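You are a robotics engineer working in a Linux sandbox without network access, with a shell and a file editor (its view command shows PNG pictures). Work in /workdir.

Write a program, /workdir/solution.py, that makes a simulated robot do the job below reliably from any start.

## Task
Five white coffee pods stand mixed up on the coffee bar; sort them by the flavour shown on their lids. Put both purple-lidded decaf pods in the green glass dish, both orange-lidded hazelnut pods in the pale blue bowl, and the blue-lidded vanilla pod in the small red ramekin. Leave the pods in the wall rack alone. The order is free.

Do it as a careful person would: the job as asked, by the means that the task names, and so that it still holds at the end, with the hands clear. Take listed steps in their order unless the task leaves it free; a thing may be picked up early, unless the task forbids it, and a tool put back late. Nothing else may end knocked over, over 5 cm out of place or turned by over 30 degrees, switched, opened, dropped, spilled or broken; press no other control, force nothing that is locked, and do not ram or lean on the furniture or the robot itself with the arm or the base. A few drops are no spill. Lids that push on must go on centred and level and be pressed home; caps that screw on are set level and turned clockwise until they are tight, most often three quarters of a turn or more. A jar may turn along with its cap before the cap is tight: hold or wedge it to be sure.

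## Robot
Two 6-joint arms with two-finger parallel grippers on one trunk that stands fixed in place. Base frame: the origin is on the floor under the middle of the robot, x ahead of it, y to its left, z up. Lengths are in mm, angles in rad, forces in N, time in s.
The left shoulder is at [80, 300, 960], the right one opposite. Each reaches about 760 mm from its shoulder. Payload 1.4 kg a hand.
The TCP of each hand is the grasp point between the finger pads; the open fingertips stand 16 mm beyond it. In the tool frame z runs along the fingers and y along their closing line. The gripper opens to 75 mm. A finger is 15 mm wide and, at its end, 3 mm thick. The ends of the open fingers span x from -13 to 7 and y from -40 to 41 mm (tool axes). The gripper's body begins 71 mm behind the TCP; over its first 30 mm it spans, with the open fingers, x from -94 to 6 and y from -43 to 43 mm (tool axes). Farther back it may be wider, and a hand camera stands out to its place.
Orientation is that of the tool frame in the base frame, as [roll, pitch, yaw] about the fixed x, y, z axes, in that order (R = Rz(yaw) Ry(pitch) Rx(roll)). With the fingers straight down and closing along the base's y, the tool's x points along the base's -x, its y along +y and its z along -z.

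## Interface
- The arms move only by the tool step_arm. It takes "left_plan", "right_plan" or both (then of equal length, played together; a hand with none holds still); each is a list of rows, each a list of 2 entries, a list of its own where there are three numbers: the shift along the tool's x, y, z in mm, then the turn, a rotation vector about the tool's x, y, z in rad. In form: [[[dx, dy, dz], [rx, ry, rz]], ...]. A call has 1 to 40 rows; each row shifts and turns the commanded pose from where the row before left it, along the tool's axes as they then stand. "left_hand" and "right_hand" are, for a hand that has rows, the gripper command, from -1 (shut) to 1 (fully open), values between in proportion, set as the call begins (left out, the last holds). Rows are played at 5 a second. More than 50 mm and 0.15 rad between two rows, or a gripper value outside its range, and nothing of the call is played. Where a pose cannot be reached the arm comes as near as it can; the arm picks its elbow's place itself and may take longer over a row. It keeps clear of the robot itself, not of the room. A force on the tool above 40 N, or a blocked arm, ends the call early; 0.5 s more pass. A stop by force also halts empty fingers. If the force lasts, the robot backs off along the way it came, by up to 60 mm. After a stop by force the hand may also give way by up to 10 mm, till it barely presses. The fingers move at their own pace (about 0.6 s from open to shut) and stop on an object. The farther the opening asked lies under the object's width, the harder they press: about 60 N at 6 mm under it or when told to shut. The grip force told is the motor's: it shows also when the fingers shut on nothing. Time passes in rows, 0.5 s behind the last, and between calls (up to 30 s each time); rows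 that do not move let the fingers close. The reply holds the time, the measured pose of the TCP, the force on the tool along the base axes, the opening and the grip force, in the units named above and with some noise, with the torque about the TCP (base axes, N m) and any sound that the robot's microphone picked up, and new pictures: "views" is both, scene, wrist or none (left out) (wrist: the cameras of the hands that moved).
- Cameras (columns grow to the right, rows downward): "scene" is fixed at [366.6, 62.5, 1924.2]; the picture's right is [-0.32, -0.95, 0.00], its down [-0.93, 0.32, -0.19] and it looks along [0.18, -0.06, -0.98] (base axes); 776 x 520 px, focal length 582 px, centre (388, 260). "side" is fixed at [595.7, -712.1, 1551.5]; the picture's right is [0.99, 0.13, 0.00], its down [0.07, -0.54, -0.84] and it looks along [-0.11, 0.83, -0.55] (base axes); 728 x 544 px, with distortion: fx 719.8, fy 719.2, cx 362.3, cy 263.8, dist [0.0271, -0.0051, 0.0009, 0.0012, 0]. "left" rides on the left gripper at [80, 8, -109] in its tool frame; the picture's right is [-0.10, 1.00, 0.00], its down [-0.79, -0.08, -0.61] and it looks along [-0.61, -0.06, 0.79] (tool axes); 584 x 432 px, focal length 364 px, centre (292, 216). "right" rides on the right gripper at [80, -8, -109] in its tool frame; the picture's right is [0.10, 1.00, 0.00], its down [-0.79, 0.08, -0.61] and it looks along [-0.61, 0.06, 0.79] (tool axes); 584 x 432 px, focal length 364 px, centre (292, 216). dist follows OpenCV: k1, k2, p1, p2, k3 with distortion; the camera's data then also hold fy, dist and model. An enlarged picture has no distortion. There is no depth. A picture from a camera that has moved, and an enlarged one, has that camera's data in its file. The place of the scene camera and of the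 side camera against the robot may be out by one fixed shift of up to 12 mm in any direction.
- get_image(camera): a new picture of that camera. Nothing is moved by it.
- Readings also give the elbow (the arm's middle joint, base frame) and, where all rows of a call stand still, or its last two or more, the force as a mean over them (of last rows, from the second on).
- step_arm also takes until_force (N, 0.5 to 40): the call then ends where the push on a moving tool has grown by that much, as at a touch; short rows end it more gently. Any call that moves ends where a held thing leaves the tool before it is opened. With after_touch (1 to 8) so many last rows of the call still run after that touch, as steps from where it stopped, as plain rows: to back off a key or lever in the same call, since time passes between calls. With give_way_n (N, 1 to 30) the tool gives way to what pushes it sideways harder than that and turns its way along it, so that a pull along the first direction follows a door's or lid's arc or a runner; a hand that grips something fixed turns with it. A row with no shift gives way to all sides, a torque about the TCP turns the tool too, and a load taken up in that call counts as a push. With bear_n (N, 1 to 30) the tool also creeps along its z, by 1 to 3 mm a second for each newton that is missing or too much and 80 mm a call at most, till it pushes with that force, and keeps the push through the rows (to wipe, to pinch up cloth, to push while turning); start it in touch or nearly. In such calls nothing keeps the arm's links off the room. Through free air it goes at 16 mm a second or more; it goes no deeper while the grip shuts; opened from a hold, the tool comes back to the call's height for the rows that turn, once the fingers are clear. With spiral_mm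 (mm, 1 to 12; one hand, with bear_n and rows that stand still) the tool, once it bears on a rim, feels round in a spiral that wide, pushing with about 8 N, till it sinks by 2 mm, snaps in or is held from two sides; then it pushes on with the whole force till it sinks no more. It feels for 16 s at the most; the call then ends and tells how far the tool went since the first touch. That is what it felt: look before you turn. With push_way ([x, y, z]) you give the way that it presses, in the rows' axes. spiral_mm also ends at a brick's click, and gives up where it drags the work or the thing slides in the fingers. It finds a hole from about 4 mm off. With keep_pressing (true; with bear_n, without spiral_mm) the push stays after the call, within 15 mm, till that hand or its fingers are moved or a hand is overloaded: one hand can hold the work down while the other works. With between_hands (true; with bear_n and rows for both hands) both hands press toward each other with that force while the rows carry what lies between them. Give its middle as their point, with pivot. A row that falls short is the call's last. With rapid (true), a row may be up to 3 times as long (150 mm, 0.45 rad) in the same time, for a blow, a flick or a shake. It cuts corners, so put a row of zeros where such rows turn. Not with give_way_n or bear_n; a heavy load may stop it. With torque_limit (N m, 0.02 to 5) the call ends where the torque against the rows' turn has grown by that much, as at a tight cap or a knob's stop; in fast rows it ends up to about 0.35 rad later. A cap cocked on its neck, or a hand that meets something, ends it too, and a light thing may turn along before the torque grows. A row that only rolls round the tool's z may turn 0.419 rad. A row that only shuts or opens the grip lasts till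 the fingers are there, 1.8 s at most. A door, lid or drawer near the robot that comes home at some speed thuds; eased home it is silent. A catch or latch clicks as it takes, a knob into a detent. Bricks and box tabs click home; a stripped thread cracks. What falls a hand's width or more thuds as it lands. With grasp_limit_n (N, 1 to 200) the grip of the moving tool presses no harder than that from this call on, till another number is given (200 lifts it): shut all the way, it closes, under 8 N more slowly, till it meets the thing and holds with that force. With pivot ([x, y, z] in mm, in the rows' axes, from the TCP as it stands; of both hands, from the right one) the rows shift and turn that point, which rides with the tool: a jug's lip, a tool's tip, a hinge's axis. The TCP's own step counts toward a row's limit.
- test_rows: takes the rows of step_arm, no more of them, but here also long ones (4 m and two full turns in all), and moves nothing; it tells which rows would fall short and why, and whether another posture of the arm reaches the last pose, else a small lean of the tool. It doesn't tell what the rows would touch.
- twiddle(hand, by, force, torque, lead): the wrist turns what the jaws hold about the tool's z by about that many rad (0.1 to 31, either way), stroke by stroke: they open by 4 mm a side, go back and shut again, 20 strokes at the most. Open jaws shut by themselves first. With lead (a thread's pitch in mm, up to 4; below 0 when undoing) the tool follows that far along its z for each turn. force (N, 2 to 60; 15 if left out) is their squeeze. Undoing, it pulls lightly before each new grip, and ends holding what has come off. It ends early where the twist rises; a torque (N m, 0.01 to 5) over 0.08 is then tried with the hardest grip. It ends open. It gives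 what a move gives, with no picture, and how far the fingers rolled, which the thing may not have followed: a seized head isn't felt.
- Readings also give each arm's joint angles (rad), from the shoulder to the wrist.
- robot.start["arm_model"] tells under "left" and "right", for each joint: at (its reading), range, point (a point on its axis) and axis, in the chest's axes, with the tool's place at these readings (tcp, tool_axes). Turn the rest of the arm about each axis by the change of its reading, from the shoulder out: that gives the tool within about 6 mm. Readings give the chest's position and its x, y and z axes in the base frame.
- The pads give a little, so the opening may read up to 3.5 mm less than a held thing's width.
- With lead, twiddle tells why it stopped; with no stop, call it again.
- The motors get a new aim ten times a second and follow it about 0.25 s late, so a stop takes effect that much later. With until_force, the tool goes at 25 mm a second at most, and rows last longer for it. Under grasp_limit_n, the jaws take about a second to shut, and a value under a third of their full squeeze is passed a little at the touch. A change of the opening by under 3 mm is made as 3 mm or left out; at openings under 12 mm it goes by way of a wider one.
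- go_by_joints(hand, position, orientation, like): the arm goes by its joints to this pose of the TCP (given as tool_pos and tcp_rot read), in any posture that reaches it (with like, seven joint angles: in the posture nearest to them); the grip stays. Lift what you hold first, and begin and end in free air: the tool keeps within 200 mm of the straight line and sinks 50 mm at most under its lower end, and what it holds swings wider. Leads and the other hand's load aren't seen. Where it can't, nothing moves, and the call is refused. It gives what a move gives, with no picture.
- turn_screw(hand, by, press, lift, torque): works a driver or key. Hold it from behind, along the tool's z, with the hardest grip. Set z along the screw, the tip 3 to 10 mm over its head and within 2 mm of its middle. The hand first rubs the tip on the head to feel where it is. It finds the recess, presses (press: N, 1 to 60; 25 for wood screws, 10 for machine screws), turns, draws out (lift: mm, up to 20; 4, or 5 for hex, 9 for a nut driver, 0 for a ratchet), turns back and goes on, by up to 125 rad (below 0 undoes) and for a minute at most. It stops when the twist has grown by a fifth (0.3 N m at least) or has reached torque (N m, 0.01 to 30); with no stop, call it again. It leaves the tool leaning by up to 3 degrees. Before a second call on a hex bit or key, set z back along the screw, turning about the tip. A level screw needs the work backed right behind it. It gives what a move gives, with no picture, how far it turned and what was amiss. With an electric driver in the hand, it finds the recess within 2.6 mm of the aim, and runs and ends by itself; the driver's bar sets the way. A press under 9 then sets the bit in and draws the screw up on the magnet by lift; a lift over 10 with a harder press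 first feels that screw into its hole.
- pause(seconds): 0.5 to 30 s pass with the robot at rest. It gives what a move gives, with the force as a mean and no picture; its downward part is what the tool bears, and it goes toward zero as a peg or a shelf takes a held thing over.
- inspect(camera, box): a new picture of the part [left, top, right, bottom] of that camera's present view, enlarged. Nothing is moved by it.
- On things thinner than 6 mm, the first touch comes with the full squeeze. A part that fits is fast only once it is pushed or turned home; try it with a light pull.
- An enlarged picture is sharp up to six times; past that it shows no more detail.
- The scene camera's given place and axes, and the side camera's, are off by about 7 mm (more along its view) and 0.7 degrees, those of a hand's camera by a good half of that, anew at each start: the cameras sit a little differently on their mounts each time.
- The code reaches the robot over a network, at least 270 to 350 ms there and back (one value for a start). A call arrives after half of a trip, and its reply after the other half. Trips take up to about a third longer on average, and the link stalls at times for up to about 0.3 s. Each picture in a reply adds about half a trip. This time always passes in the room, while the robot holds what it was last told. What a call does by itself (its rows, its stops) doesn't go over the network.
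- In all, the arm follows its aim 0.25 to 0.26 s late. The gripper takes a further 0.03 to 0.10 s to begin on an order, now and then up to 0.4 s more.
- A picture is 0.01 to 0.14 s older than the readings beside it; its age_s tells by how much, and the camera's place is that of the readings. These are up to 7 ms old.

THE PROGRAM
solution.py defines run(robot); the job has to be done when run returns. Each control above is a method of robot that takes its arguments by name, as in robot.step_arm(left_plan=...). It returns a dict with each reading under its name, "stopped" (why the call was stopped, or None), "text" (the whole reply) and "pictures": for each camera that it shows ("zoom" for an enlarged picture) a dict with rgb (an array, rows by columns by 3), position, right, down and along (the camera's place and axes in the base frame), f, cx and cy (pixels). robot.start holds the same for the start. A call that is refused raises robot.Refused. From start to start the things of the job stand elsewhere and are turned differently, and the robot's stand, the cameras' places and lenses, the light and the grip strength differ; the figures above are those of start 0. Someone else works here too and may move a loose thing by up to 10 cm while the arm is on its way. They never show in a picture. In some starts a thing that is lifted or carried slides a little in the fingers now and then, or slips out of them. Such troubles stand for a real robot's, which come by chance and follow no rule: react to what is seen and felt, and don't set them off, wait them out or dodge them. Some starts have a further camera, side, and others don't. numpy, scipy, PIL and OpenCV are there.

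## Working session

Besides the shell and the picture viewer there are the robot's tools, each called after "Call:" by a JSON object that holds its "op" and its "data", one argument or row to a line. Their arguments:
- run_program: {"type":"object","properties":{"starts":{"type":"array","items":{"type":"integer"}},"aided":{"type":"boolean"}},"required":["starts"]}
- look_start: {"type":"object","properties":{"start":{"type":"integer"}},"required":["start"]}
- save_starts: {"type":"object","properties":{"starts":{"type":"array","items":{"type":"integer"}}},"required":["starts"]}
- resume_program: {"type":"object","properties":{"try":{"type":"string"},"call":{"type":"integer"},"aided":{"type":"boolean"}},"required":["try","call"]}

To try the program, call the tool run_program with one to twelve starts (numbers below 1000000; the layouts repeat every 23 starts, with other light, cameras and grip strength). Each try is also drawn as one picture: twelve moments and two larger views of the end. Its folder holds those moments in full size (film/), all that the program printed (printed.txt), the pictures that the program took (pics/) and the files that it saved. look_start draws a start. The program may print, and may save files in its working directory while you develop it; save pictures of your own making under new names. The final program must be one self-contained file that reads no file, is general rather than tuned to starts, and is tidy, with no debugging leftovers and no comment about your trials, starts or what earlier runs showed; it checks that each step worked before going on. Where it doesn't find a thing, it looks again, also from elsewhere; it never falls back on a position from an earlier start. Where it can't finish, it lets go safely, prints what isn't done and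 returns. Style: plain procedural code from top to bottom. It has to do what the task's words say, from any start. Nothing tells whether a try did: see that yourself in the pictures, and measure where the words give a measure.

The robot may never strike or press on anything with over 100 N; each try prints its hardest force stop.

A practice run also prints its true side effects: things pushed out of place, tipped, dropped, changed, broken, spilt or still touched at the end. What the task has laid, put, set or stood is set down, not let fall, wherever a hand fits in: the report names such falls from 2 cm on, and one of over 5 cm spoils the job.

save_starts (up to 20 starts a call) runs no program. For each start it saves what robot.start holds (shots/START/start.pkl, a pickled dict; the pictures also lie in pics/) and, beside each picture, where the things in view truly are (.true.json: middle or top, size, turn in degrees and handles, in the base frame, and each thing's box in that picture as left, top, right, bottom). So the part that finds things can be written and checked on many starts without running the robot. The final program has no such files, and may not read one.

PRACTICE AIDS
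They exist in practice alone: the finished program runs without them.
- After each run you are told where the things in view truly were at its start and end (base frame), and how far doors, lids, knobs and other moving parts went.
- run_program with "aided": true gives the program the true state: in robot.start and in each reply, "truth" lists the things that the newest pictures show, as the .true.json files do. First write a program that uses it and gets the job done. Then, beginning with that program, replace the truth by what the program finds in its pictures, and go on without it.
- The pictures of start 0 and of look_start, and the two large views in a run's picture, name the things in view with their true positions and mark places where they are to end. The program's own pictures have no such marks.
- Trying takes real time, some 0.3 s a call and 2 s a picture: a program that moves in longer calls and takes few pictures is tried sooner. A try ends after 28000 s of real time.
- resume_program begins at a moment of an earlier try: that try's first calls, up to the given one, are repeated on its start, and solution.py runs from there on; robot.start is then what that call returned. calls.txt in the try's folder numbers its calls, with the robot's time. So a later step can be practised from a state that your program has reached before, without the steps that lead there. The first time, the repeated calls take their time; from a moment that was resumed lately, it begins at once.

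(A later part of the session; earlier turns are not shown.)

View /workdir/dev/out.png

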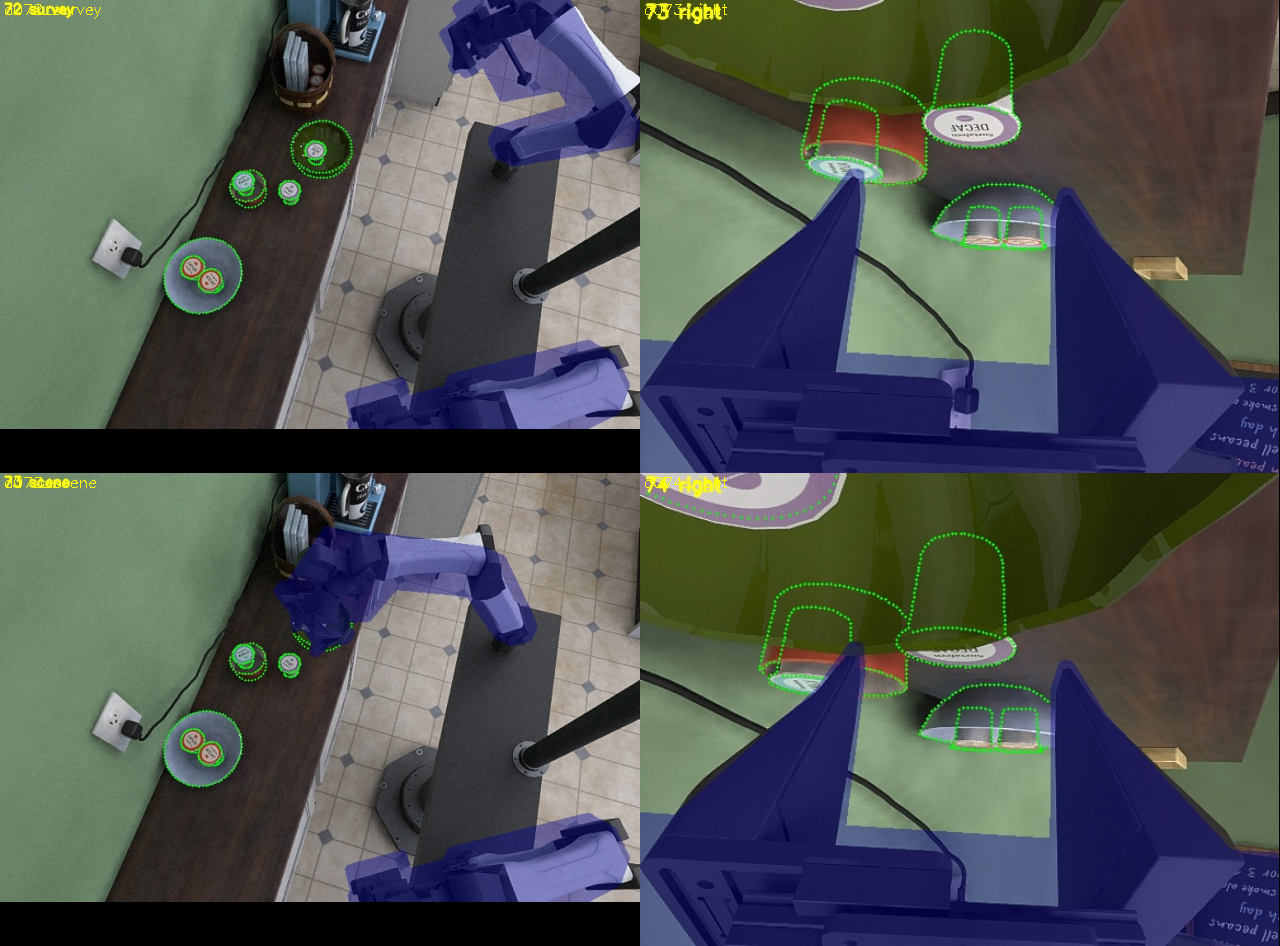

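```bash
cd /workdir && wc -l core.py && sed -n 1,420p core.py
```

```text
1284 core.py
"""Sort five coffee pods into three vessels by the colour of their lids.

The scene camera tells what stands where. The hand cameras match the outlines of these things, which
calibrates the arms (a Kalman filter) and guides each grasp and release. The vessels are only in reach of
a tilted hand, whose camera then hangs low, so each move is planned for clearance. After every pod the
bar is surveyed anew, which checks the step and shows what has been moved or dropped.

A thing is a dict: kind, p (middle of its lid or rim), axis. A goal is [x, y, z, heading, tilt] of the TCP.
"""
import itertools

import cv2
import numpy as np
from scipy.optimize import least_squares
from scipy.spatial.transform import Rotation

UP = np.array([0.0, 0.0, 1.0])
DEG = np.pi / 180

# The job. A lid's tint is log(red / green), log(blue / green) of its ring against its white middle.
HOME = {'purple': 'dish', 'orange': 'bowl', 'blue': 'ramekin'}
FLAVOURS = ('purple', 'purple', 'orange', 'orange', 'blue')
LID_TINT = {'purple': (0.14, 0.18), 'orange': (0.78, -0.31), 'blue': (-0.21, 0.05)}

# The things: convex parts as (radius, depth under the top), and the vessels' insides as (radius, height).
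BAR_TOP = 925.0
SHAPE = {'pod': [[(25.5, 0), (25.5, 1.5)], [(21.6, 2), (18.6, 41.5), (17.6, 44)]],
         'ramekin': [[(42.6, 0), (39.6, 41), (37.2, 44)]],
         'bowl': [[(85, 0), (78.5, 13), (72.3, 25), (61.3, 36), (45, 50)]],
         'dish': [[(72.5, 0), (74, 16), (69.3, 33), (56.3, 51), (33, 66)]]}
INSIDE = {'ramekin': [(0, 5), (36, 5), (40, 44)],
          'bowl': [(0, 13), (44, 13), (59, 20), (69, 29), (83, 50)],
          'dish': [(0, 6), (33, 6), (53, 18), (66, 35), (70, 66)]}
HEIGHT = {kind: parts[-1][-1][1] for kind, parts in SHAPE.items()}
RADIUS = {kind: parts[0][0][0] for kind, parts in SHAPE.items()}
RIM_LINE = {'pod': 24.7, 'ramekin': 40.7, 'bowl': 83.9, 'dish': 72.0}
ROUGHNESS = {'pod': 0.6, 'ramekin': 1.0, 'bowl': 1.2, 'dish': 2.5}

# The robot. Finger sections are (z, x of the upper edge, thickness); its outline is (x, outward, z).
HANDS = {'left': 1, 'right': -1}
UPPER_ARM, FOREARM, WRIST = 264.0, 252.3, 74.0
WRIST_TO_TCP = np.array([44.0, 0.0, 166.3])
OPEN, NARROW = 75.0, 61.0
FINGER = np.array([(16.5, -4.2, 2.6), (0, -17.5, 4.2), (-13, -28, 6.3), (-38, -49, 15.8), (-62, -75, 24)])
FINGER_OUTLINE = np.array([(-43.8, 1.1, -31.6), (-16.3, -0.4, 1.6), (-4.2, -0.3, 15.7), (5.6, 0, 16.4),
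                           (6.2, 2.6, 17.1), (8.3, 4.7, -5), (8.3, 6.3, -13.3), (8.9, 15.8, -37.8),
                           (8.8, 19.8, -47.3)])
GRIP_FORCE = 15
MOST_TRIES = 7
SAFE_HEIGHT = BAR_TOP + max(HEIGHT.values()) + 25

# The filter's state: for each arm 6 joint offsets, a shift and a local pose error; then the scene
# camera's pose error; then the places of three vessels and five pods.
ERRORS = {'left': np.arange(0, 15), 'right': np.arange(15, 30), 'scene': np.arange(30, 36)}
LOCAL_SPREAD = np.array([3, 3, 3, 0.4 * DEG, 0.4 * DEG, 0.4 * DEG])
STATE_SIZE = 36 + 3 * 8


# ---------------------------------------------------------------- geometry

def unit(v):
    return v / (np.linalg.norm(v, axis=-1, keepdims=True) + 1e-12)


def turn(rotvec):
    return Rotation.from_rotvec(rotvec).as_matrix()


def level(heading):
    return np.array([np.cos(heading), np.sin(heading), 0.0])


def ring(top, axis, radius, depth=0.0, n=48):
    a = unit(np.cross(axis, [0.6, 0.8, 0] if abs(axis[2]) > 0.7 else UP))
    t = np.arange(n)[:, None] * 2 * np.pi / n
    return top - depth * axis + radius * (np.cos(t) * a + np.sin(t) * np.cross(axis, a))


def middle(thing):
    return thing['p'] - thing['axis'] * HEIGHT[thing['kind']] / 2


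def pod_points(pod):
    return np.vstack([ring(pod['p'], pod['axis'], r, d, 16) for r, d in ((25.5, 0), (20, 22), (17.6, 44))])


def tool_axes(goal):
    ahead, tilt = level(goal[3]), goal[4]
    x = -np.cos(tilt) * ahead - np.sin(tilt) * UP
    z = np.sin(tilt) * ahead - np.cos(tilt) * UP
    return np.array([x, [-ahead[1], ahead[0], 0], z]).T


def as_goal(p, R):
    heading = np.arctan2(-R[0, 1], R[1, 1])
    return np.r_[p, heading, np.arctan2(R[:, 2] @ level(heading), -R[2, 2])]


def shifted(goal, shift):
    return goal + np.r_[shift, 0, 0]


# ---------------------------------------------------------------- kinematics

def arm_base(hand):
    return np.array([60.0, 300.0 * HANDS[hand], 960.0])


def bearing(hand, p):
    d = p - arm_base(hand)
    return np.arctan2(d[1], d[0])


def arm_points(hand, q):
    """Shoulder, elbow and the two wrist centres."""
    ahead = level(q[0])
    points = [arm_base(hand) + 20 * ahead]
    for length, angle in zip((UPPER_ARM, FOREARM, WRIST), np.cumsum(q[1:4])):
        points.append(points[-1] + length * (np.sin(angle) * ahead + np.cos(angle) * UP))
    return points


def forward(hand, q):
    R = Rotation.from_euler('ZYX', [q[0], q[1:4].sum(), q[4]]).as_matrix() @ turn(q[5] * UP)
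    return arm_points(hand, q)[-1] + R @ WRIST_TO_TCP, R


def inverse(hand, p, R):
    """Joint angles for a pose; beyond reach the elbow is straight."""
    wrist = p - R @ WRIST_TO_TCP - arm_base(hand)
    yaw = np.arctan2(wrist[1], wrist[0])
    ahead = level(yaw)
    pitch = np.arctan2(R[:, 2] @ ahead, R[2, 2]) % (2 * np.pi)
    out, up = wrist @ ahead - 20 - WRIST * np.sin(pitch), wrist[2] - WRIST * np.cos(pitch)
    elbow = np.arccos(min(1, (out ** 2 + up ** 2 - UPPER_ARM ** 2 - FOREARM ** 2) / (2 * UPPER_ARM * FOREARM)))
    shoulder = np.arctan2(out, up) - np.arctan2(FOREARM * np.sin(elbow), UPPER_ARM + FOREARM * np.cos(elbow))
    across = np.cos(pitch) * ahead - np.sin(pitch) * UP
    swing = -np.arcsin(R[1, 2] * ahead[0] - R[0, 2] * ahead[1])
    roll = np.arctan2(-across @ R[:, 1], across @ R[:, 0])
    return np.array([yaw, shoulder, elbow, pitch - shoulder - elbow, swing, roll])


def read_pose(reply, hand):
    return np.array(reply[hand + '_tool_pos']), Rotation.from_euler('xyz', reply[hand + '_tcp_rot']).as_matrix()


def true_pose(hand, pose, error):
    p, R = forward(hand, inverse(hand, *pose) + error[:6])
    return p + error[6:9] + error[9:12], turn(error[12:]) @ R


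def tool_pose(w, hand):
    return true_pose(hand, read_pose(w['reply'], hand), w['x'][ERRORS[hand]])


def joints_for(w, hand, goal):
    """The joint readings at which the tool truly is at the goal."""
    error = w['x'][ERRORS[hand]]
    return inverse(hand, goal[:3] - error[6:9] - error[9:12], turn(-error[12:]) @ tool_axes(goal)) - error[:6]


def within_reach(w, hand, goal, bend=0.34):
    """The goal, tilted further till the wrist and the elbow, as read and in truth, are off their ends; or None."""
    goal = np.array(goal, float)
    while goal[4] < 92 * DEG:
        q = joints_for(w, hand, goal)
        if q[2] > bend and q[3] < 2.02 - bend and inverse(hand, goal[:3], tool_axes(goal))[2] > bend - 0.04:
            return goal
        goal[4] += 0.5 * DEG if q[2] > 0.1 else 1.5 * DEG
    return None


# ---------------------------------------------------------------- clearance

def distance_table(kind):
    """Distance to a thing's surface over (radius, depth + 60); pods are solid, vessels hollow."""
    profile = [point for part in SHAPE[kind] for point in part] + [(0, HEIGHT[kind])]
    profile += [(r, HEIGHT[kind] - h) for r, h in INSIDE[kind]] if kind in INSIDE else [(0, 0)]
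    solid = np.zeros((720, 640), np.uint8)
    cv2.fillPoly(solid, [np.rint((np.array(profile) + [0, 60]) * 4).astype(np.int32)], 1)
    outside, within = (cv2.distanceTransform(m, cv2.DIST_L2, 5) for m in (1 - solid, solid))
    return (outside - within)[::4, ::4] / 4


DISTANCE = {kind: distance_table(kind) for kind in SHAPE}


def finger_points(width, side, zs):
    return np.array([(x, side * (width / 2 + y), z) for z in zs
                     for x in (7, np.interp(-z, -FINGER[:, 0], FINGER[:, 1]))
                     for y in (0, np.interp(-z, -FINGER[:, 0], FINGER[:, 2]))])


def hand_balls(hand, width):
    """The hand as balls (x, y, z, radius) in the tool frame: fingers, rails, the camera and its rod."""
    zs = (16.5, 10, 4, -3, -10, -18, -27, -37, -48, -62)
    balls = [(*p, 0) for side in (-1, 1) for p in finger_points(width, side, zs)]
    balls += [(2, y, z, 6) for y in range(-60, 61, 15) for z in (-66, -84)]
    balls += [(x, 8 * HANDS[hand], -118, 9) for x in range(0, 80, 12)]
    return np.array(balls + [(86, 8 * HANDS[hand], -117, 19)])


def pod_balls(pod, margin=0.0):
    points = pod_points(pod)
    return np.c_[points, np.full(len(points), margin)]


def clearance(goals, balls, things, floor=BAR_TOP):
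    """The least gap between the balls, with the tool at any of the goals, and the bar or the things."""
    points = np.vstack([goal[:3] + balls[:, :3] @ tool_axes(goal).T for goal in goals])
    radii = np.tile(balls[:, 3], len(goals))
    gap = (points[:, 2] - radii).min() - floor
    for thing in things:
        d = points - thing['p']
        depth = -d @ thing['axis']
        radius = np.sqrt(np.maximum((d * d).sum(1) - depth ** 2, 0))
        cells = np.rint(depth + 60).astype(int).clip(0, 179), np.rint(radius).astype(int).clip(0, 159)
        gap = min(gap, (DISTANCE[thing['kind']][cells] - radii).min())
    return gap


def crowding(gap):
    return max(0, 9 - gap) ** 2 / 2 + 40 * max(0, 2 - gap)


def raised(w, hand, goal, balls, height):
    """The goal, lifted until the lowest of the balls is at that height."""
    for _ in range(3):
        lowest = (goal[2] + balls[:, :3] @ tool_axes(goal)[2] - balls[:, 3]).min()
        goal = shifted(goal, max(0, height - lowest) * UP)
        reachable = within_reach(w, hand, goal)
        goal = goal if reachable is None else reachable
    return goal


# ---------------------------------------------------------------- pictures

def make_view(picture, shrink=1):
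    rgb = np.asarray(picture['rgb'], np.float32)
    if shrink > 1:
        rgb = cv2.resize(rgb, None, fx=1 / shrink, fy=1 / shrink, interpolation=cv2.INTER_AREA)
    axes = np.array([picture['right'], picture['down'], picture['along']]).T
    return {'p': np.array(picture['position'], float), 'R': Rotation.from_matrix(axes).as_matrix(),
            'f': picture['f'] / shrink, 'c': np.array([picture['cx'], picture['cy']]) / shrink - 0.5, 'rgb': rgb,
            'lab': cv2.GaussianBlur(cv2.cvtColor(rgb / 255, cv2.COLOR_RGB2Lab), (0, 0), 0.8),
            'free': np.ones(rgb.shape[:2], np.uint8), 'cache': {}}


def nudged(view, step):
    """The view with its camera shifted (mm) and turned (rad / 300)."""
    return dict(view, p=view['p'] + step[:3], R=view['R'] @ turn(step[3:] / 300))


def project(view, points):
    q = (points - view['p']) @ view['R']
    return view['c'] + view['f'] * q[..., :2] / np.maximum(q[..., 2:], 5)


def magnification(view, thing):
    """Pixels to the millimetre."""
    return view['f'] / max(20, (thing['p'] - view['p']) @ view['R'][:, 2])


def sample(image, uv):
    grid = np.asarray(uv, np.float32).reshape(len(uv), -1, 2)
    values = cv2.remap(image, grid, None, cv2.INTER_LINEAR, borderMode=cv2.BORDER_REPLICATE)
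    return values.reshape(uv.shape[:-1] + image.shape[2:])


def pixels(image, uv):
    index = np.rint(uv).astype(int)
    return index[..., 1].clip(0, image.shape[0] - 1), index[..., 0].clip(0, image.shape[1] - 1)


def in_sight(view, uv):
    rows, cols = pixels(view['free'], uv)
    height, width = view['free'].shape
    return (view['free'][rows, cols] > 0) & (rows > 2) & (rows < height - 3) & (cols > 2) & (cols < width - 3)


def hide(view, points, margin=3):
    """Leave out the part of the picture that the convex hull of the points covers."""
    hull = cv2.convexHull(np.rint(project(view, points)).astype(np.int32))
    cv2.fillConvexPoly(view['free'], hull, 0)
    cv2.polylines(view['free'], [hull], True, 0, 2 * margin + 1)


def hull_of(view, points):
    return points[cv2.convexHull(project(view, points).astype(np.float32), returnPoints=False)[:, 0]]


def hulls(view, thing):
    """The silhouette of each convex part of a thing, as a loop of points in space."""
    parts = [np.vstack([ring(thing['p'], thing['axis'], r, d) for r, d in part]) for part in SHAPE[thing['kind']]]
    return [hull_of(view, part) for part in parts if ((part - view['p']) @ view['R'][:, 2]).min() > 15]


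def walk(view, line):
    """Points spread evenly, as seen, along a line in space, and the line's normals in the picture."""
    steps = np.diff(project(view, line), axis=0)
    lengths = np.linalg.norm(steps, axis=1) + 1e-9
    ends = np.r_[0, np.cumsum(lengths)]
    at = np.linspace(0, ends[-1], int(np.clip(ends[-1] / 4, 32, 160)), endpoint=False)
    i = np.searchsorted(ends, at, side='right') - 1
    points = line[i] + ((at - ends[i]) / lengths[i])[:, None] * (line[i + 1] - line[i])
    return points, unit(np.c_[steps[i, 1], -steps[i, 0]])


def covered(view, hull, uv, margin):
    corners = project(view, hull)
    sides = np.roll(corners, -1, 0) - corners
    normals = unit(np.c_[sides[:, 1], -sides[:, 0]])
    return (uv @ normals.T - (corners * normals).sum(1) < margin).all(1)


def outline(view, thing, others=()):
    """A thing's visible edges: points in space, normals in the picture, and the share that is in sight."""
    parts = hulls(view, thing)
    if not parts:
        return np.zeros((0, 3)), np.zeros((0, 2)), 0.0
    lines = []
    for hull in parts:
        points, normals = walk(view, np.vstack([hull, hull[:1]]))
        keep = np.ones(len(points), bool)
        for other in parts:
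            if other is not hull:
                keep &= ~covered(view, other, project(view, points), 0.5)
        lines.append(np.c_[points, normals][keep])
    if unit(view['p'] - thing['p']) @ thing['axis'] > 0.2:
        rim = hull_of(view, ring(thing['p'], thing['axis'], RIM_LINE[thing['kind']]))
        points, normals = walk(view, np.vstack([rim, rim[:1]]))
        lines.append(np.c_[points, normals][covered(view, parts[-1], project(view, points), -3)])
    lines = np.vstack(lines)
    uv = project(view, lines[:, :3])
    keep = in_sight(view, uv)
    for other in others:
        if other is not thing and in_front(view, other, thing):
            for hull in hulls(view, other):
                keep &= ~covered(view, hull, uv, 2.5)
    return lines[keep, :3], lines[keep, 3:], keep.mean()


def holds(vessel, pod):
    return np.linalg.norm((middle(pod) - vessel['p'])[:2]) < RADIUS[vessel['kind']] - 15


def in_front(view, other, thing):
    """Whether the other may hide a part of the thing. A pod in a vessel stands out over its rim."""
    a, b = middle(other) - view['p'], middle(thing) - view['p']
    if np.linalg.norm(b - unit(a) * (unit(a) @ b)) > 1.5 * (RADIUS[other['kind']] + RADIUS[thing['kind']]) + 40:
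        return False
    if other['kind'] != 'pod' and holds(other, thing):
        return False
    return np.linalg.norm(a) < np.linalg.norm(b) or (thing['kind'] != 'pod' and holds(thing, other))


def edge_score(view, uv, normals):
    """How well outlines (the last axis of points) lie on edges of their own direction, 0 to 1."""
    if 'edges' not in view['cache']:
        gx, gy = cv2.Sobel(view['lab'], -1, 1, 0, scale=1 / 8), cv2.Sobel(view['lab'], -1, 0, 1, scale=1 / 8)
        xx, xy, yy = (gx * gx).sum(2), (gx * gy).sum(2), (gy * gy).sum(2)
        slopes = [np.sqrt(np.abs(xx * c * c + 2 * xy * c * s + yy * s * s))
                  for c, s, _ in (level(a * np.pi / 12).astype(np.float32) for a in range(12))]
        strength = [np.maximum(slopes[i] - 2 * slopes[i - 6] - 0.7, 0) for i in range(12)]
        view['cache']['edges'] = np.array([cv2.GaussianBlur(cv2.dilate(e / (e + 2), np.ones((3, 3))), (0, 0), 1)
                                           for e in strength])
    direction = np.rint(np.arctan2(normals[..., 1], normals[..., 0]) * 12 / np.pi).astype(int) % 12
    return (view['cache']['edges'][(direction, *pixels(view['free'], uv))] * in_sight(view, uv)).mean(-1)


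def find_edges(view, uv, normals, span):
    """The strongest colour edge near each point along its normal, and a weight for it."""
    steps = np.arange(-span - 1, span + 1.01, 0.5)
    colours = sample(view['lab'], uv[:, None] + steps[:, None] * normals[:, None])
    slope = np.linalg.norm(colours[:, 2:] - colours[:, :-2], axis=2)
    peaks = (slope[:, 1:-1] >= slope[:, :-2]) & (slope[:, 1:-1] > slope[:, 2:])
    i = np.argmax(slope[:, 1:-1] * peaks * np.exp(-0.75 * (steps[2:-2] / span) ** 2), 1)
    before, peak, after = (slope[np.arange(len(uv)), i + k] for k in range(3))
    offset = steps[i + 2] + (0.25 * (before - after) / np.minimum(before - 2 * peak + after, -1e-6)).clip(-0.5, 0.5)
    return uv + offset[:, None] * normals, peaks.any(1) * peak ** 2 / (peak ** 2 + 6)


def fit_edges(view, normals, span, predict, start, spread, noise=1.0):
    """Fit parameters so that predict(parameters), an outline's pixels, lie on edges.

    Returns the parameters, their covariance and the share of the points that found their edge."""
    target, strength = find_edges(view, predict(start), normals, span)
    weight = strength * min(1, np.sqrt(40 / len(normals))) / noise

    def misses(x):
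        return ((predict(x) - target) * normals).sum(1)

    x = start
    for _ in range(4):
        miss = misses(x)
        slope = np.array([(misses(x + 0.1 * e) - miss) / 0.1 for e in np.eye(len(x))]).T
        trust = weight ** 2 / (1 + (miss / (span / 4)) ** 2)
        covariance = np.linalg.inv(slope.T * trust @ slope + np.diag(1 / spread ** 2))
        x = x - covariance @ (slope.T * trust @ miss + x / spread ** 2)
    return x, covariance, np.mean((np.abs(misses(x)) < max(1.4, span / 3)) & (strength > 0.35))


def square_grid(span, step):
    ticks = np.arange(-span, span + 0.01, step)
    return np.stack(np.meshgrid(ticks, ticks), -1).reshape(-1, 2)


def fit_outline(view, thing, others, shift, wider, lean):
    """Fit a thing's outline to the edges round it, starting from a shift and looking wider (px) at first."""
    def posed(x):
        axis = turn(x[3:] / 20) @ thing['axis']
        return dict(thing, p=middle(thing) + x[:3] + axis * HEIGHT[thing['kind']] / 2, axis=axis)

    x = np.r_[shift, 0, 0, 0]
    spread = np.array([8, 8, 8] + [max(lean * 20, 1e-3)] * 3)
    scale = magnification(view, thing)
    rough = ROUGHNESS[thing['kind']] * scale
    for span in max(2.5, 3 * rough) + wider * np.array([1, 0.4, 0, 0]):
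        points, normals, share = outline(view, posed(x), others)
        if len(points) < 16:
```

```bash
cd /workdir && sed -n 420,860p core.py
```

```text
        if len(points) < 16:
            return dict(thing, match=0.0, share=0.0)
        body = (points - middle(posed(x))) @ turn(x[3:] / 20)
        x, covariance, match = fit_edges(
            view, normals, span, lambda x: project(view, middle(thing) + x[:3] + body @ turn(x[3:] / 20).T),
            x, spread, 1.4 * np.hypot(0.5, rough) / np.sqrt(share))
    evidence = np.linalg.inv(covariance[:3, :3]) - np.diag(0.999 / spread[:3] ** 2)
    noise = np.linalg.inv(evidence) + np.eye(3) * (ROUGHNESS[thing['kind']] * 0.6 + 0.5 / scale) ** 2
    ray = thing['p'] - view['p']
    noise += np.outer(ray, ray) * (0.006 if scale > 1 else 0.05) ** 2
    score = edge_score(view, project(view, points), normals)
    return dict(posed(x), noise=noise, match=min(match, 1.6 * score), share=share)


def locate(view, thing, others, reach, lean=0.0):
    """Match a thing's outline within reach (mm) of where it is expected; lean (rad) frees its axis.

    Returns the thing as found, with its covariance (noise), its match (0 to 1) and the share in sight."""
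    others = [other for other in others if other is not thing]
    points, normals, share = outline(view, thing, others)
    if len(points) < 16:
        return dict(thing, match=0.0, share=0.0)
    scale = magnification(view, thing)
    sideways = square_grid(reach, max(1.5 / scale, reach / 14)) @ view['R'][:, :2].T
    depths = np.arange(-reach, reach + 0.1, reach / 3) if scale > 1 else [0]
    shifts = np.vstack([sideways + depth * unit(thing['p'] - view['p']) for depth in depths])
    score = edge_score(view, project(view, points + shifts[:, None]), normals)
    best = shifts[np.argmax(score - 0.05 * (shifts ** 2).sum(1) / reach ** 2)]
    near = fit_outline(view, thing, others, np.zeros(3), 1 + 10 * lean, lean)
    far = fit_outline(view, thing, others, best, 2 + 10 * lean, lean)
    return near if near['match'] > far['match'] - 0.03 and near['share'] > 0 else far


def align(view, things, span):
    """Correct a view that may be off by span pixels from the outlines of all things together."""
    def outlines(view):
        parts = [outline(view, thing, things) for thing in things]
        return np.vstack([part[0] for part in parts]), np.vstack([part[1] for part in parts])

    points, normals = (a[::2] for a in outlines(view))
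    if len(points) < 30:
        return view
    shifts = square_grid(span, 3)
    tries = [nudged(view, np.r_[ahead * view['R'][:, 2], 0, 0, roll * 300])
             for ahead in (-14, 0, 14) for roll in np.arange(-9, 9.1, 1.5) * DEG]
    scores = [edge_score(view, project(v, points) + shifts[:, None], normals) for v in tries]
    best, shift = np.unravel_index(np.argmax(scores), np.shape(scores))
    view = nudged(tries[best], np.r_[0, 0, 0, shifts[shift, 1], -shifts[shift, 0], 0] * 300 / view['f'])
    for span in (9, 7, 5, 4, 3):
        points, normals = outlines(view)
        view = nudged(view, fit_edges(view, normals, span, lambda x: project(nudged(view, x), points),
                                      np.zeros(6), np.full(6, 20.0))[0])
    return view


def camera_mount(reply, hand):
    """The hand camera's true pose in the tool frame, from the dark fingers in its picture."""
    view = make_view(reply['pictures'][hand])
    p, R = read_pose(reply, hand)
    view.update(p=R.T @ (view['p'] - p), R=R.T @ view['R'])
    finger = FINGER_OUTLINE + [0, reply[hand + '_gripper_width'] / 2, 0]
    parts = [walk(view, finger), walk(view, finger[::-1] * [1, -1, 1])]
    points, normals = (np.vstack(a) for a in zip(*parts))
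    shifts = np.array(list(itertools.product(np.arange(-12, 12.1, 1.2), repeat=3)))
    uv = project(view, points - shifts[:, None])
    light = cv2.extractChannel(view['lab'], 0)
    contrast = np.tanh((sample(light, uv + 2 * normals) - sample(light, uv - 2 * normals)) / 12).mean(1)
    x = np.r_[shifts[np.argmax(contrast)], 0, 0, 0]
    for span in (5, 3, 3):
        x, _, match = fit_edges(view, normals, span, lambda x: project(nudged(view, x), points), x,
                                np.array([4, 4, 4, 2, 2, 2.0]))
    view = nudged(view, x) if match > 0.5 else view
    return view['p'], view['R']


# ---------------------------------------------------------------- what stands where

def camera_pose(w, camera, error):
    if camera == 'scene':
        p, R = w['mount'][camera]
        return p + error[:3], turn(error[3:]) @ R
    p, R = true_pose(camera, read_pose(w['reply'], camera), error)
    return p + R @ w['mount'][camera][0], R @ w['mount'][camera][1]


def view_of(w, camera, picture, shrink=1):
    """A picture with its camera's best known pose, and with the parts that the robot hides left out."""
    view = make_view(picture, shrink)
    view['p'], view['R'] = camera_pose(w, camera, w['x'][ERRORS[camera]])
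    for hand in HANDS if camera == 'scene' else [camera]:
        p, R = tool_pose(w, hand)
        width = w['reply'][hand + '_gripper_width']
        solids = [finger_points(width, side, zs) for side in (-1, 1) for zs in ((17.5, -13), (-13, -66))]
        solids.append(np.array(list(itertools.product((-94, 8), (-75, 75), (-60, -80)))))
        if w['held'] is not None and w['held']['hand'] == hand:
            solids.append(pod_points(w['held']))
        if camera == 'scene':
            solids.append(np.array(list(itertools.product((-125, 100), (-40, 40), (-90, -240)))))
            joints = arm_points(hand, inverse(hand, p, R))
            for a, b in zip(joints, joints[1:]):
                hide(view, np.vstack([ring(a, UP, 55, n=8), ring(b, UP, 55, n=8)]))
        for solid in solids:
            hide(view, p + solid @ R.T)
    return view


def loosen(w, thing, spread):
    """Forget what was known of a thing's place, but for that spread."""
    slot = thing['slot']
    w['x'][slot] = thing['p']
    w['P'][slot, :] = w['P'][:, slot] = 0
    w['P'][slot, slot] = np.square(spread)


def learn(w, camera, view, sightings):
    """Update the filter from things found in a view. Tells whether all agreed; one that doesn't was moved."""
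    if not sightings:
        return True
    index = ERRORS[camera]
    seen = np.concatenate([(s['p'] - view['p']) @ view['R'] for s in sightings])
    noise = np.zeros((len(seen), len(seen)))
    blocks = [np.arange(3 * i, 3 * i + 3) for i in range(len(sightings))]
    for block, s in zip(blocks, sightings):
        noise[np.ix_(block, block)] = view['R'].T @ s['noise'] @ view['R']
    used = np.concatenate([index] + [s['slot'] for s in sightings])

    def expected(x):
        p, R = camera_pose(w, camera, x[index])
        return np.concatenate([(x[s['slot']] - p) @ R for s in sightings])

    x = w['x']
    for step in range(12):
        now = expected(x)
        H = np.zeros((len(seen), STATE_SIZE))
        for i in used:
            H[:, i] = (expected(x + 1e-4 * np.eye(STATE_SIZE)[i]) - now) / 1e-4
        surprise = seen - now + H @ (x - w['x'])
        weight = np.linalg.inv(H @ w['P'] @ H.T + noise)
        gain = w['P'] @ H.T @ weight
        x = w['x'] + gain @ surprise
        pull = weight @ surprise
        misfit = [pull[b] @ np.linalg.solve(weight[np.ix_(b, b)], pull[b]) for b in blocks]
        if step >= 2 and max(misfit) < 16:
            break
        if 2 <= step < 11:
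            block, slot = blocks[np.argmax(misfit)], sightings[np.argmax(misfit)]['slot']
            w['P'][slot[:2], slot[:2]] += 30 ** 2
            noise[np.ix_(block, block)] *= 2
    w['x'], w['P'] = x, w['P'] - gain @ H @ w['P']
    w['P'] = (w['P'] + w['P'].T) / 2
    for thing in w['things']:
        thing['p'] = x[thing['slot']]
    return step == 2


def vessel_of(things, pod):
    return next((t for t in things if t['kind'] != 'pod' and holds(t, pod)), None)


def among(thing, things):
    return any(thing is other for other in things)


def is_held(w, thing):
    return w['held'] is not None and w['held']['pod'] is thing


def is_landmark(things, thing):
    """Whether it stands upright on the bar, so that its height and axis are known."""
    return thing['kind'] != 'pod' or (thing['axis'][2] > 0.99 and vessel_of(things, thing) is None)


def resting(pod, things):
    """The pod, lowered on to the bar or into the vessel under it."""
    points = pod_points(pod)
    return dict(pod, p=pod['p'] + np.max(floor_under(vessel_of(things, pod), points) - points[:, 2]) * UP)


def floor_under(vessel, points):
    if vessel is None:
        return BAR_TOP
    radii, heights = np.array(INSIDE[vessel['kind']]).T
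    foot = vessel['p'][2] - HEIGHT[vessel['kind']]
    return foot + np.interp(np.linalg.norm((points - vessel['p'])[:, :2], axis=1), radii, heights)


def colour_at(view, points, percentile=50):
    uv = project(view, points)
    uv = uv[in_sight(view, uv)]
    return np.percentile(sample(view['rgb'], uv), percentile, axis=0) + 5 if len(uv) else np.ones(3)


def tint(colour):
    return np.log(colour[[0, 2]] / colour[1])


def flavour_of(view, pod):
    """The colour of a pod's lid, or None where it doesn't show."""
    if unit(view['p'] - pod['p']) @ pod['axis'] < 0.25:
        return None
    white = colour_at(view, ring(pod['p'], pod['axis'], 14), 70)
    hue = tint(colour_at(view, ring(pod['p'], pod['axis'], 21))) - tint(white)
    name = max(LID_TINT, key=lambda name: unit(hue) @ unit(np.array(LID_TINT[name])))
    typical = np.array(LID_TINT[name])
    clear = unit(hue) @ unit(typical) > 0.85 and np.linalg.norm(hue) > 0.35 * np.linalg.norm(typical)
    return name if clear and white.mean() > 95 else None


def has_its_colour(view, vessel):
    kind = vessel['kind']
    if kind == 'ramekin':
        bands = [tint(colour_at(view, ring(vessel['p'], UP, r, d))) for r, d in ((41.5, 0), (42, 8), (41, 20))]
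        return max(red - blue for red, blue in bands) > 0.25
    colour = colour_at(view, ring(vessel['p'], UP, 0.82 * RADIUS[kind], 15))
    red, blue = tint(colour)
    if kind == 'bowl':
        return blue - red > 0.03 and blue > -0.12 and colour.max() > 60
    return blue < -0.3 and red < 0.05 and colour.max() < 150


def bar_grid(height):
    """Places at that height over the bar, as far as an arm reaches."""
    x, y = np.meshgrid(np.arange(410, 800, 3.0), np.arange(-520, 640, 3.0))
    return np.c_[x.ravel(), y.ravel(), np.full(x.size, BAR_TOP + height)]


def best_places(places, scores, count, least):
    """Indices of the best scores whose places lie apart."""
    scores, picked = scores.copy(), []
    while len(picked) < count and len(scores) and scores.max() > least:
        picked.append(np.argmax(scores))
        scores[np.linalg.norm((places - places[picked[-1]])[:, :2], axis=1) < 25] = 0
    return picked


def round_things(view, kind, others, count):
    """Upright things of a kind whose top shows in the view, the best matches first."""
    places = bar_grid(HEIGHT[kind])
    places = places[in_sight(dict(view, free=np.ones_like(view['free'])), project(view, places))]
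    score = np.zeros(len(places))
    radii = (RADIUS[kind], 17.5) if kind == 'pod' else (RIM_LINE[kind],)
    for radius in radii:
        uv = project(view, places[:, None] + ring(np.zeros(3), UP, radius, n=24))
        tangents = np.roll(uv, 1, 1) - np.roll(uv, -1, 1)
        score += edge_score(view, uv, tangents[..., ::-1] * [1, -1]) / len(radii)
    found = []
    for i in best_places(places, score, count, 0.22):
        thing = {'kind': kind, 'p': places[i], 'axis': UP}
        if kind == 'pod' and vessel_of(others, thing) is not None:
            top = resting(thing, others)['p'][2]
            ray = thing['p'] - view['p']
            thing = locate(view, dict(thing, p=view['p'] + ray * (top - view['p'][2]) / ray[2]), others, 4, 0.15)
        else:
            thing = locate(view, thing, others, 4)
        if thing['match'] > (0.55 if kind == 'pod' else 0.4) and thing['share'] > 0.4:
            found.append(thing)
    return sorted(found, key=lambda thing: -thing['match'])


def toppled_axes(n):
    """The axes of a pod that lies on its side, leans or stands on its lid."""
    return [np.cos(rise) * level(heading) + np.sin(rise) * UP for rise, count in ((9 * DEG, n), (50 * DEG, n // 2))
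            for heading in np.arange(count) * 2 * np.pi / count] + [-UP]


def posed_pod(centre, axis):
    return {'kind': 'pod', 'p': centre + axis * HEIGHT['pod'] / 2, 'axis': axis}


def has_changed(view, first, places):
    """Whether the view differs from the first one at these places."""
    change = cv2.blur(np.linalg.norm(view['lab'] - first['lab'], axis=2), (11, 11))
    return change[pixels(change, project(view, places))] > 7


def toppled_pods(view, first, things):
    """Pods that aren't upright, where the view has changed since the first and shows something white."""
    places = bar_grid(24)
    uv = project(view, places)
    keep = in_sight(view, uv)
    light = cv2.blur(view['rgb'].min(2), (7, 7))[pixels(view['free'], uv)]
    dark = np.percentile(light[keep], 20)
    keep &= has_changed(view, first, places) & (light > max(1.7 * dark, dark + 25))
    for thing in things:
        if thing['kind'] == 'pod':
            keep &= np.linalg.norm((places - middle(thing))[:, :2], axis=1) > 30
    places, axes = places[keep], toppled_axes(24)
    scores = np.zeros((len(places), len(axes)))
    tiles = np.floor(places[:, :2] / 80)
    unmasked = dict(view, free=np.ones_like(view['free']))
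    for tile in np.unique(tiles, axis=0):
        inside = (tiles == tile).all(1)
        centre = places[inside].mean(0)
        for k, axis in enumerate(axes):
            points, normals, share = outline(unmasked, posed_pod(centre, axis))
            if share > 0.5:
                scores[inside, k] = edge_score(view, project(view, points - centre + places[inside, None]), normals)
    found = []
    for i in best_places(places, scores.max(1), 8, 0.35):
        pod = locate(view, resting(posed_pod(places[i], axes[np.argmax(scores[i])]), things), things, 6, 0.15)
        match = (pod['match'] + scores[i].max()) / 2
        if match > 0.65 and pod['share'] > 0.5:
            found.append(dict(pod, flavour=None, match=match))
    return distinct(sorted(found, key=lambda pod: -pod['match']), things)


def distinct(pods, things):
    """The pods that overlap neither a pod among the things nor one earlier in the list."""
    taken = [thing for thing in things if thing['kind'] == 'pod']
    known = len(taken)
    for pod in pods:
        if all(np.linalg.norm((middle(pod) - middle(other))[:2]) > 32 for other in taken):
            taken.append(pod)
    return taken[known:]


def detect(view, known):
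    """The vessels and upright pods in a view that aren't among the known things."""
    found = []
    for kind in INSIDE:
        if all(thing['kind'] != kind for thing in known):
            found += [v for v in round_things(view, kind, [], 5) if has_its_colour(view, v)][:1]
    pods = [dict(pod, flavour=flavour_of(view, pod)) for pod in round_things(view, 'pod', known + found, 14)]
    return found + distinct([pod for pod in pods if pod['flavour']], known)


def adopt(w, camera, view, found, wanted, fresh):
    """Match what was found, best first, to the wanted things and update their places; these join the list fresh."""
    def may_be(thing):
        if thing['kind'] != 'pod' or sighting['kind'] != 'pod':
            return thing['kind'] == sighting['kind']
        near = not thing['p'].any() or np.linalg.norm((thing['p'] - sighting['p'])[:2]) < 130
        return sighting['flavour'] in (None, thing['flavour']) and (near or sighting['match'] > 0.78)

    def unlikeliness(thing):
        strayed = thing.get('put', False) and vessel_of(found + fresh, sighting) is None
        return np.linalg.norm(thing['p'] - sighting['p']) + 1000 * strayed

    sightings = []
    for sighting in found:
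        alike = [thing for thing in wanted if may_be(thing) and not among(thing, fresh)]
        if not alike:
            continue
        thing = min(alike, key=unlikeliness)
        steady = is_landmark(w['things'], thing) and np.linalg.norm((thing['p'] - sighting['p'])[:2]) < 5
        on_bar = is_landmark(found + fresh, sighting)
        if not (steady and on_bar):
            thing.update(p=sighting['p'].copy(), axis=sighting['axis'])
            thing['p'][2] = BAR_TOP + HEIGHT[thing['kind']] if on_bar else resting(thing, found + fresh)['p'][2]
            loosen(w, thing, [30, 30, 0.5 if on_bar else 4])
        sighting['slot'] = thing['slot']
        fresh.append(thing)
        sightings.append(sighting)
    w['things'] = [thing for thing in w['job'] if among(thing, w['things'] + fresh)]
    learn(w, camera, view, sightings)


def survey(w, thorough=False):
    """Find everything anew; what the scene camera doesn't show is sought with the hand cameras.

    A pod that was put home may lie there unseen: only a thorough survey looks whether it lies elsewhere."""
    known, fresh = w['things'], []

    def missing():
        return [thing for thing in w['job'] if not among(thing, fresh) and not is_held(w, thing)]

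    def out_of_sight(thing):
        return among(thing, known) and outline(scene, thing)[2] < 0.5

    def is_clutter(sighting):
        """It was there all along, yet is nothing of the job."""
        return (known and sighting['kind'] == 'pod' and not has_changed(scene, first, sighting['p'])
                and all(np.linalg.norm(sighting['p'] - thing['p']) > 15 for thing in w['job']))

    for _ in range(2):
        if missing():
            scene = view_of(w, 'scene', w['robot'].get_image(camera='scene')['pictures']['scene'])
            first = w.setdefault('first scene', scene)
            adopt(w, 'scene', scene, [s for s in detect(scene, fresh) if not is_clutter(s)], missing(), fresh)
    lost = [thing for thing in missing() if thing['kind'] == 'pod' and not out_of_sight(thing)]
    if lost:
        adopt(w, 'scene', scene, toppled_pods(scene, first, fresh), lost, fresh)
    for heading, hand in itertools.product((-20, 15), HANDS):
        if w['held'] is None and fresh and any(thorough or not thing.get('put') for thing in missing()):
            w['things'] = list(fresh)
            look_over_bar(w, hand, heading * DEG)
            view = view_of(w, hand, w['reply']['pictures'][hand], 2)
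            found = detect(view, fresh)
            adopt(w, hand, view, [s for s in found if is_landmark(fresh + found, s)], missing(), fresh)
            park(w, hand)
    w['things'] = fresh + [thing for thing in missing() if thing.get('put') or out_of_sight(thing)]


def look(w, hand, target):
    """Refine the estimate from the last pictures. Tells whether everything in sight is still in its place.

    If not, the arm may be at fault as well as the things, so it is trusted less from then on."""
    in_place = True
    for camera, picture in w['reply']['pictures'].items():
        view = view_of(w, camera, picture)
        sightings = []
        for thing in w['things']:
            landmark = is_landmark(w['things'], thing)
            if not landmark and (thing is not target or camera == 'scene'):
                continue
            reach, least_match, least_share = (12, 0.45, 0.25) if thing is target else (8, 0.3, 0.85)
            s = locate(view, thing, w['things'], reach * w['doubt'].get(camera, 1), 0 if landmark else 0.1)
            if s['match'] > 0.55 and s['share'] > 0.25:
                sightings.append(s)
            elif s['match'] < least_match and s['share'] > least_share:
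                in_place = False
        in_place &= learn(w, camera, view, sightings)
    if not in_place:
        w['doubt'][hand] = min(1.4 * w['doubt'][hand], 2)
    return in_place


def look_over_bar(w, hand, heading):
    """Look at the bar from above its front edge, and calibrate the arm on what is known there."""
    front = min([thing['p'][0] - RADIUS[thing['kind']] for thing in w['things']] + [480])
    goal = np.r_[front - 45, HANDS[hand] * (300 + 380 * np.tan(heading)), 1080, HANDS[hand] * heading, 28 * DEG]
    move(w, hand, [goal], views='wrist')
    view = view_of(w, hand, w['reply']['pictures'][hand])
    landmarks = [thing for thing in w['things'] if is_landmark(w['things'], thing)]
    if not w['calibrated'][hand]:
        view = align(view, landmarks, 66)
    sightings = [locate(view, thing, w['things'], 6) for thing in landmarks]
    sightings = [s for s in sightings if s['match'] > 0.55 and s['share'] > 0.4]
    if len(sightings) >= 3 or w['calibrated'][hand]:
        learn(w, hand, view, sightings)
        w['calibrated'][hand] = True


# ---------------------------------------------------------------- moving

def send(w, hand, rows, width=None, **options):
    """Play rows, which the robot counts from its last aim. A hindrance changes that aim, so it is set anew."""
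    if width is not None:
        options[hand + '_hand'] = float(np.clip(2 * width / OPEN - 1, -1, 1))
    w['reply'] = reply = w['robot'].step_arm(**{hand + '_plan': rows}, **options)
    if not reply['stopped'] and 'out of reach' not in reply['text']:
```

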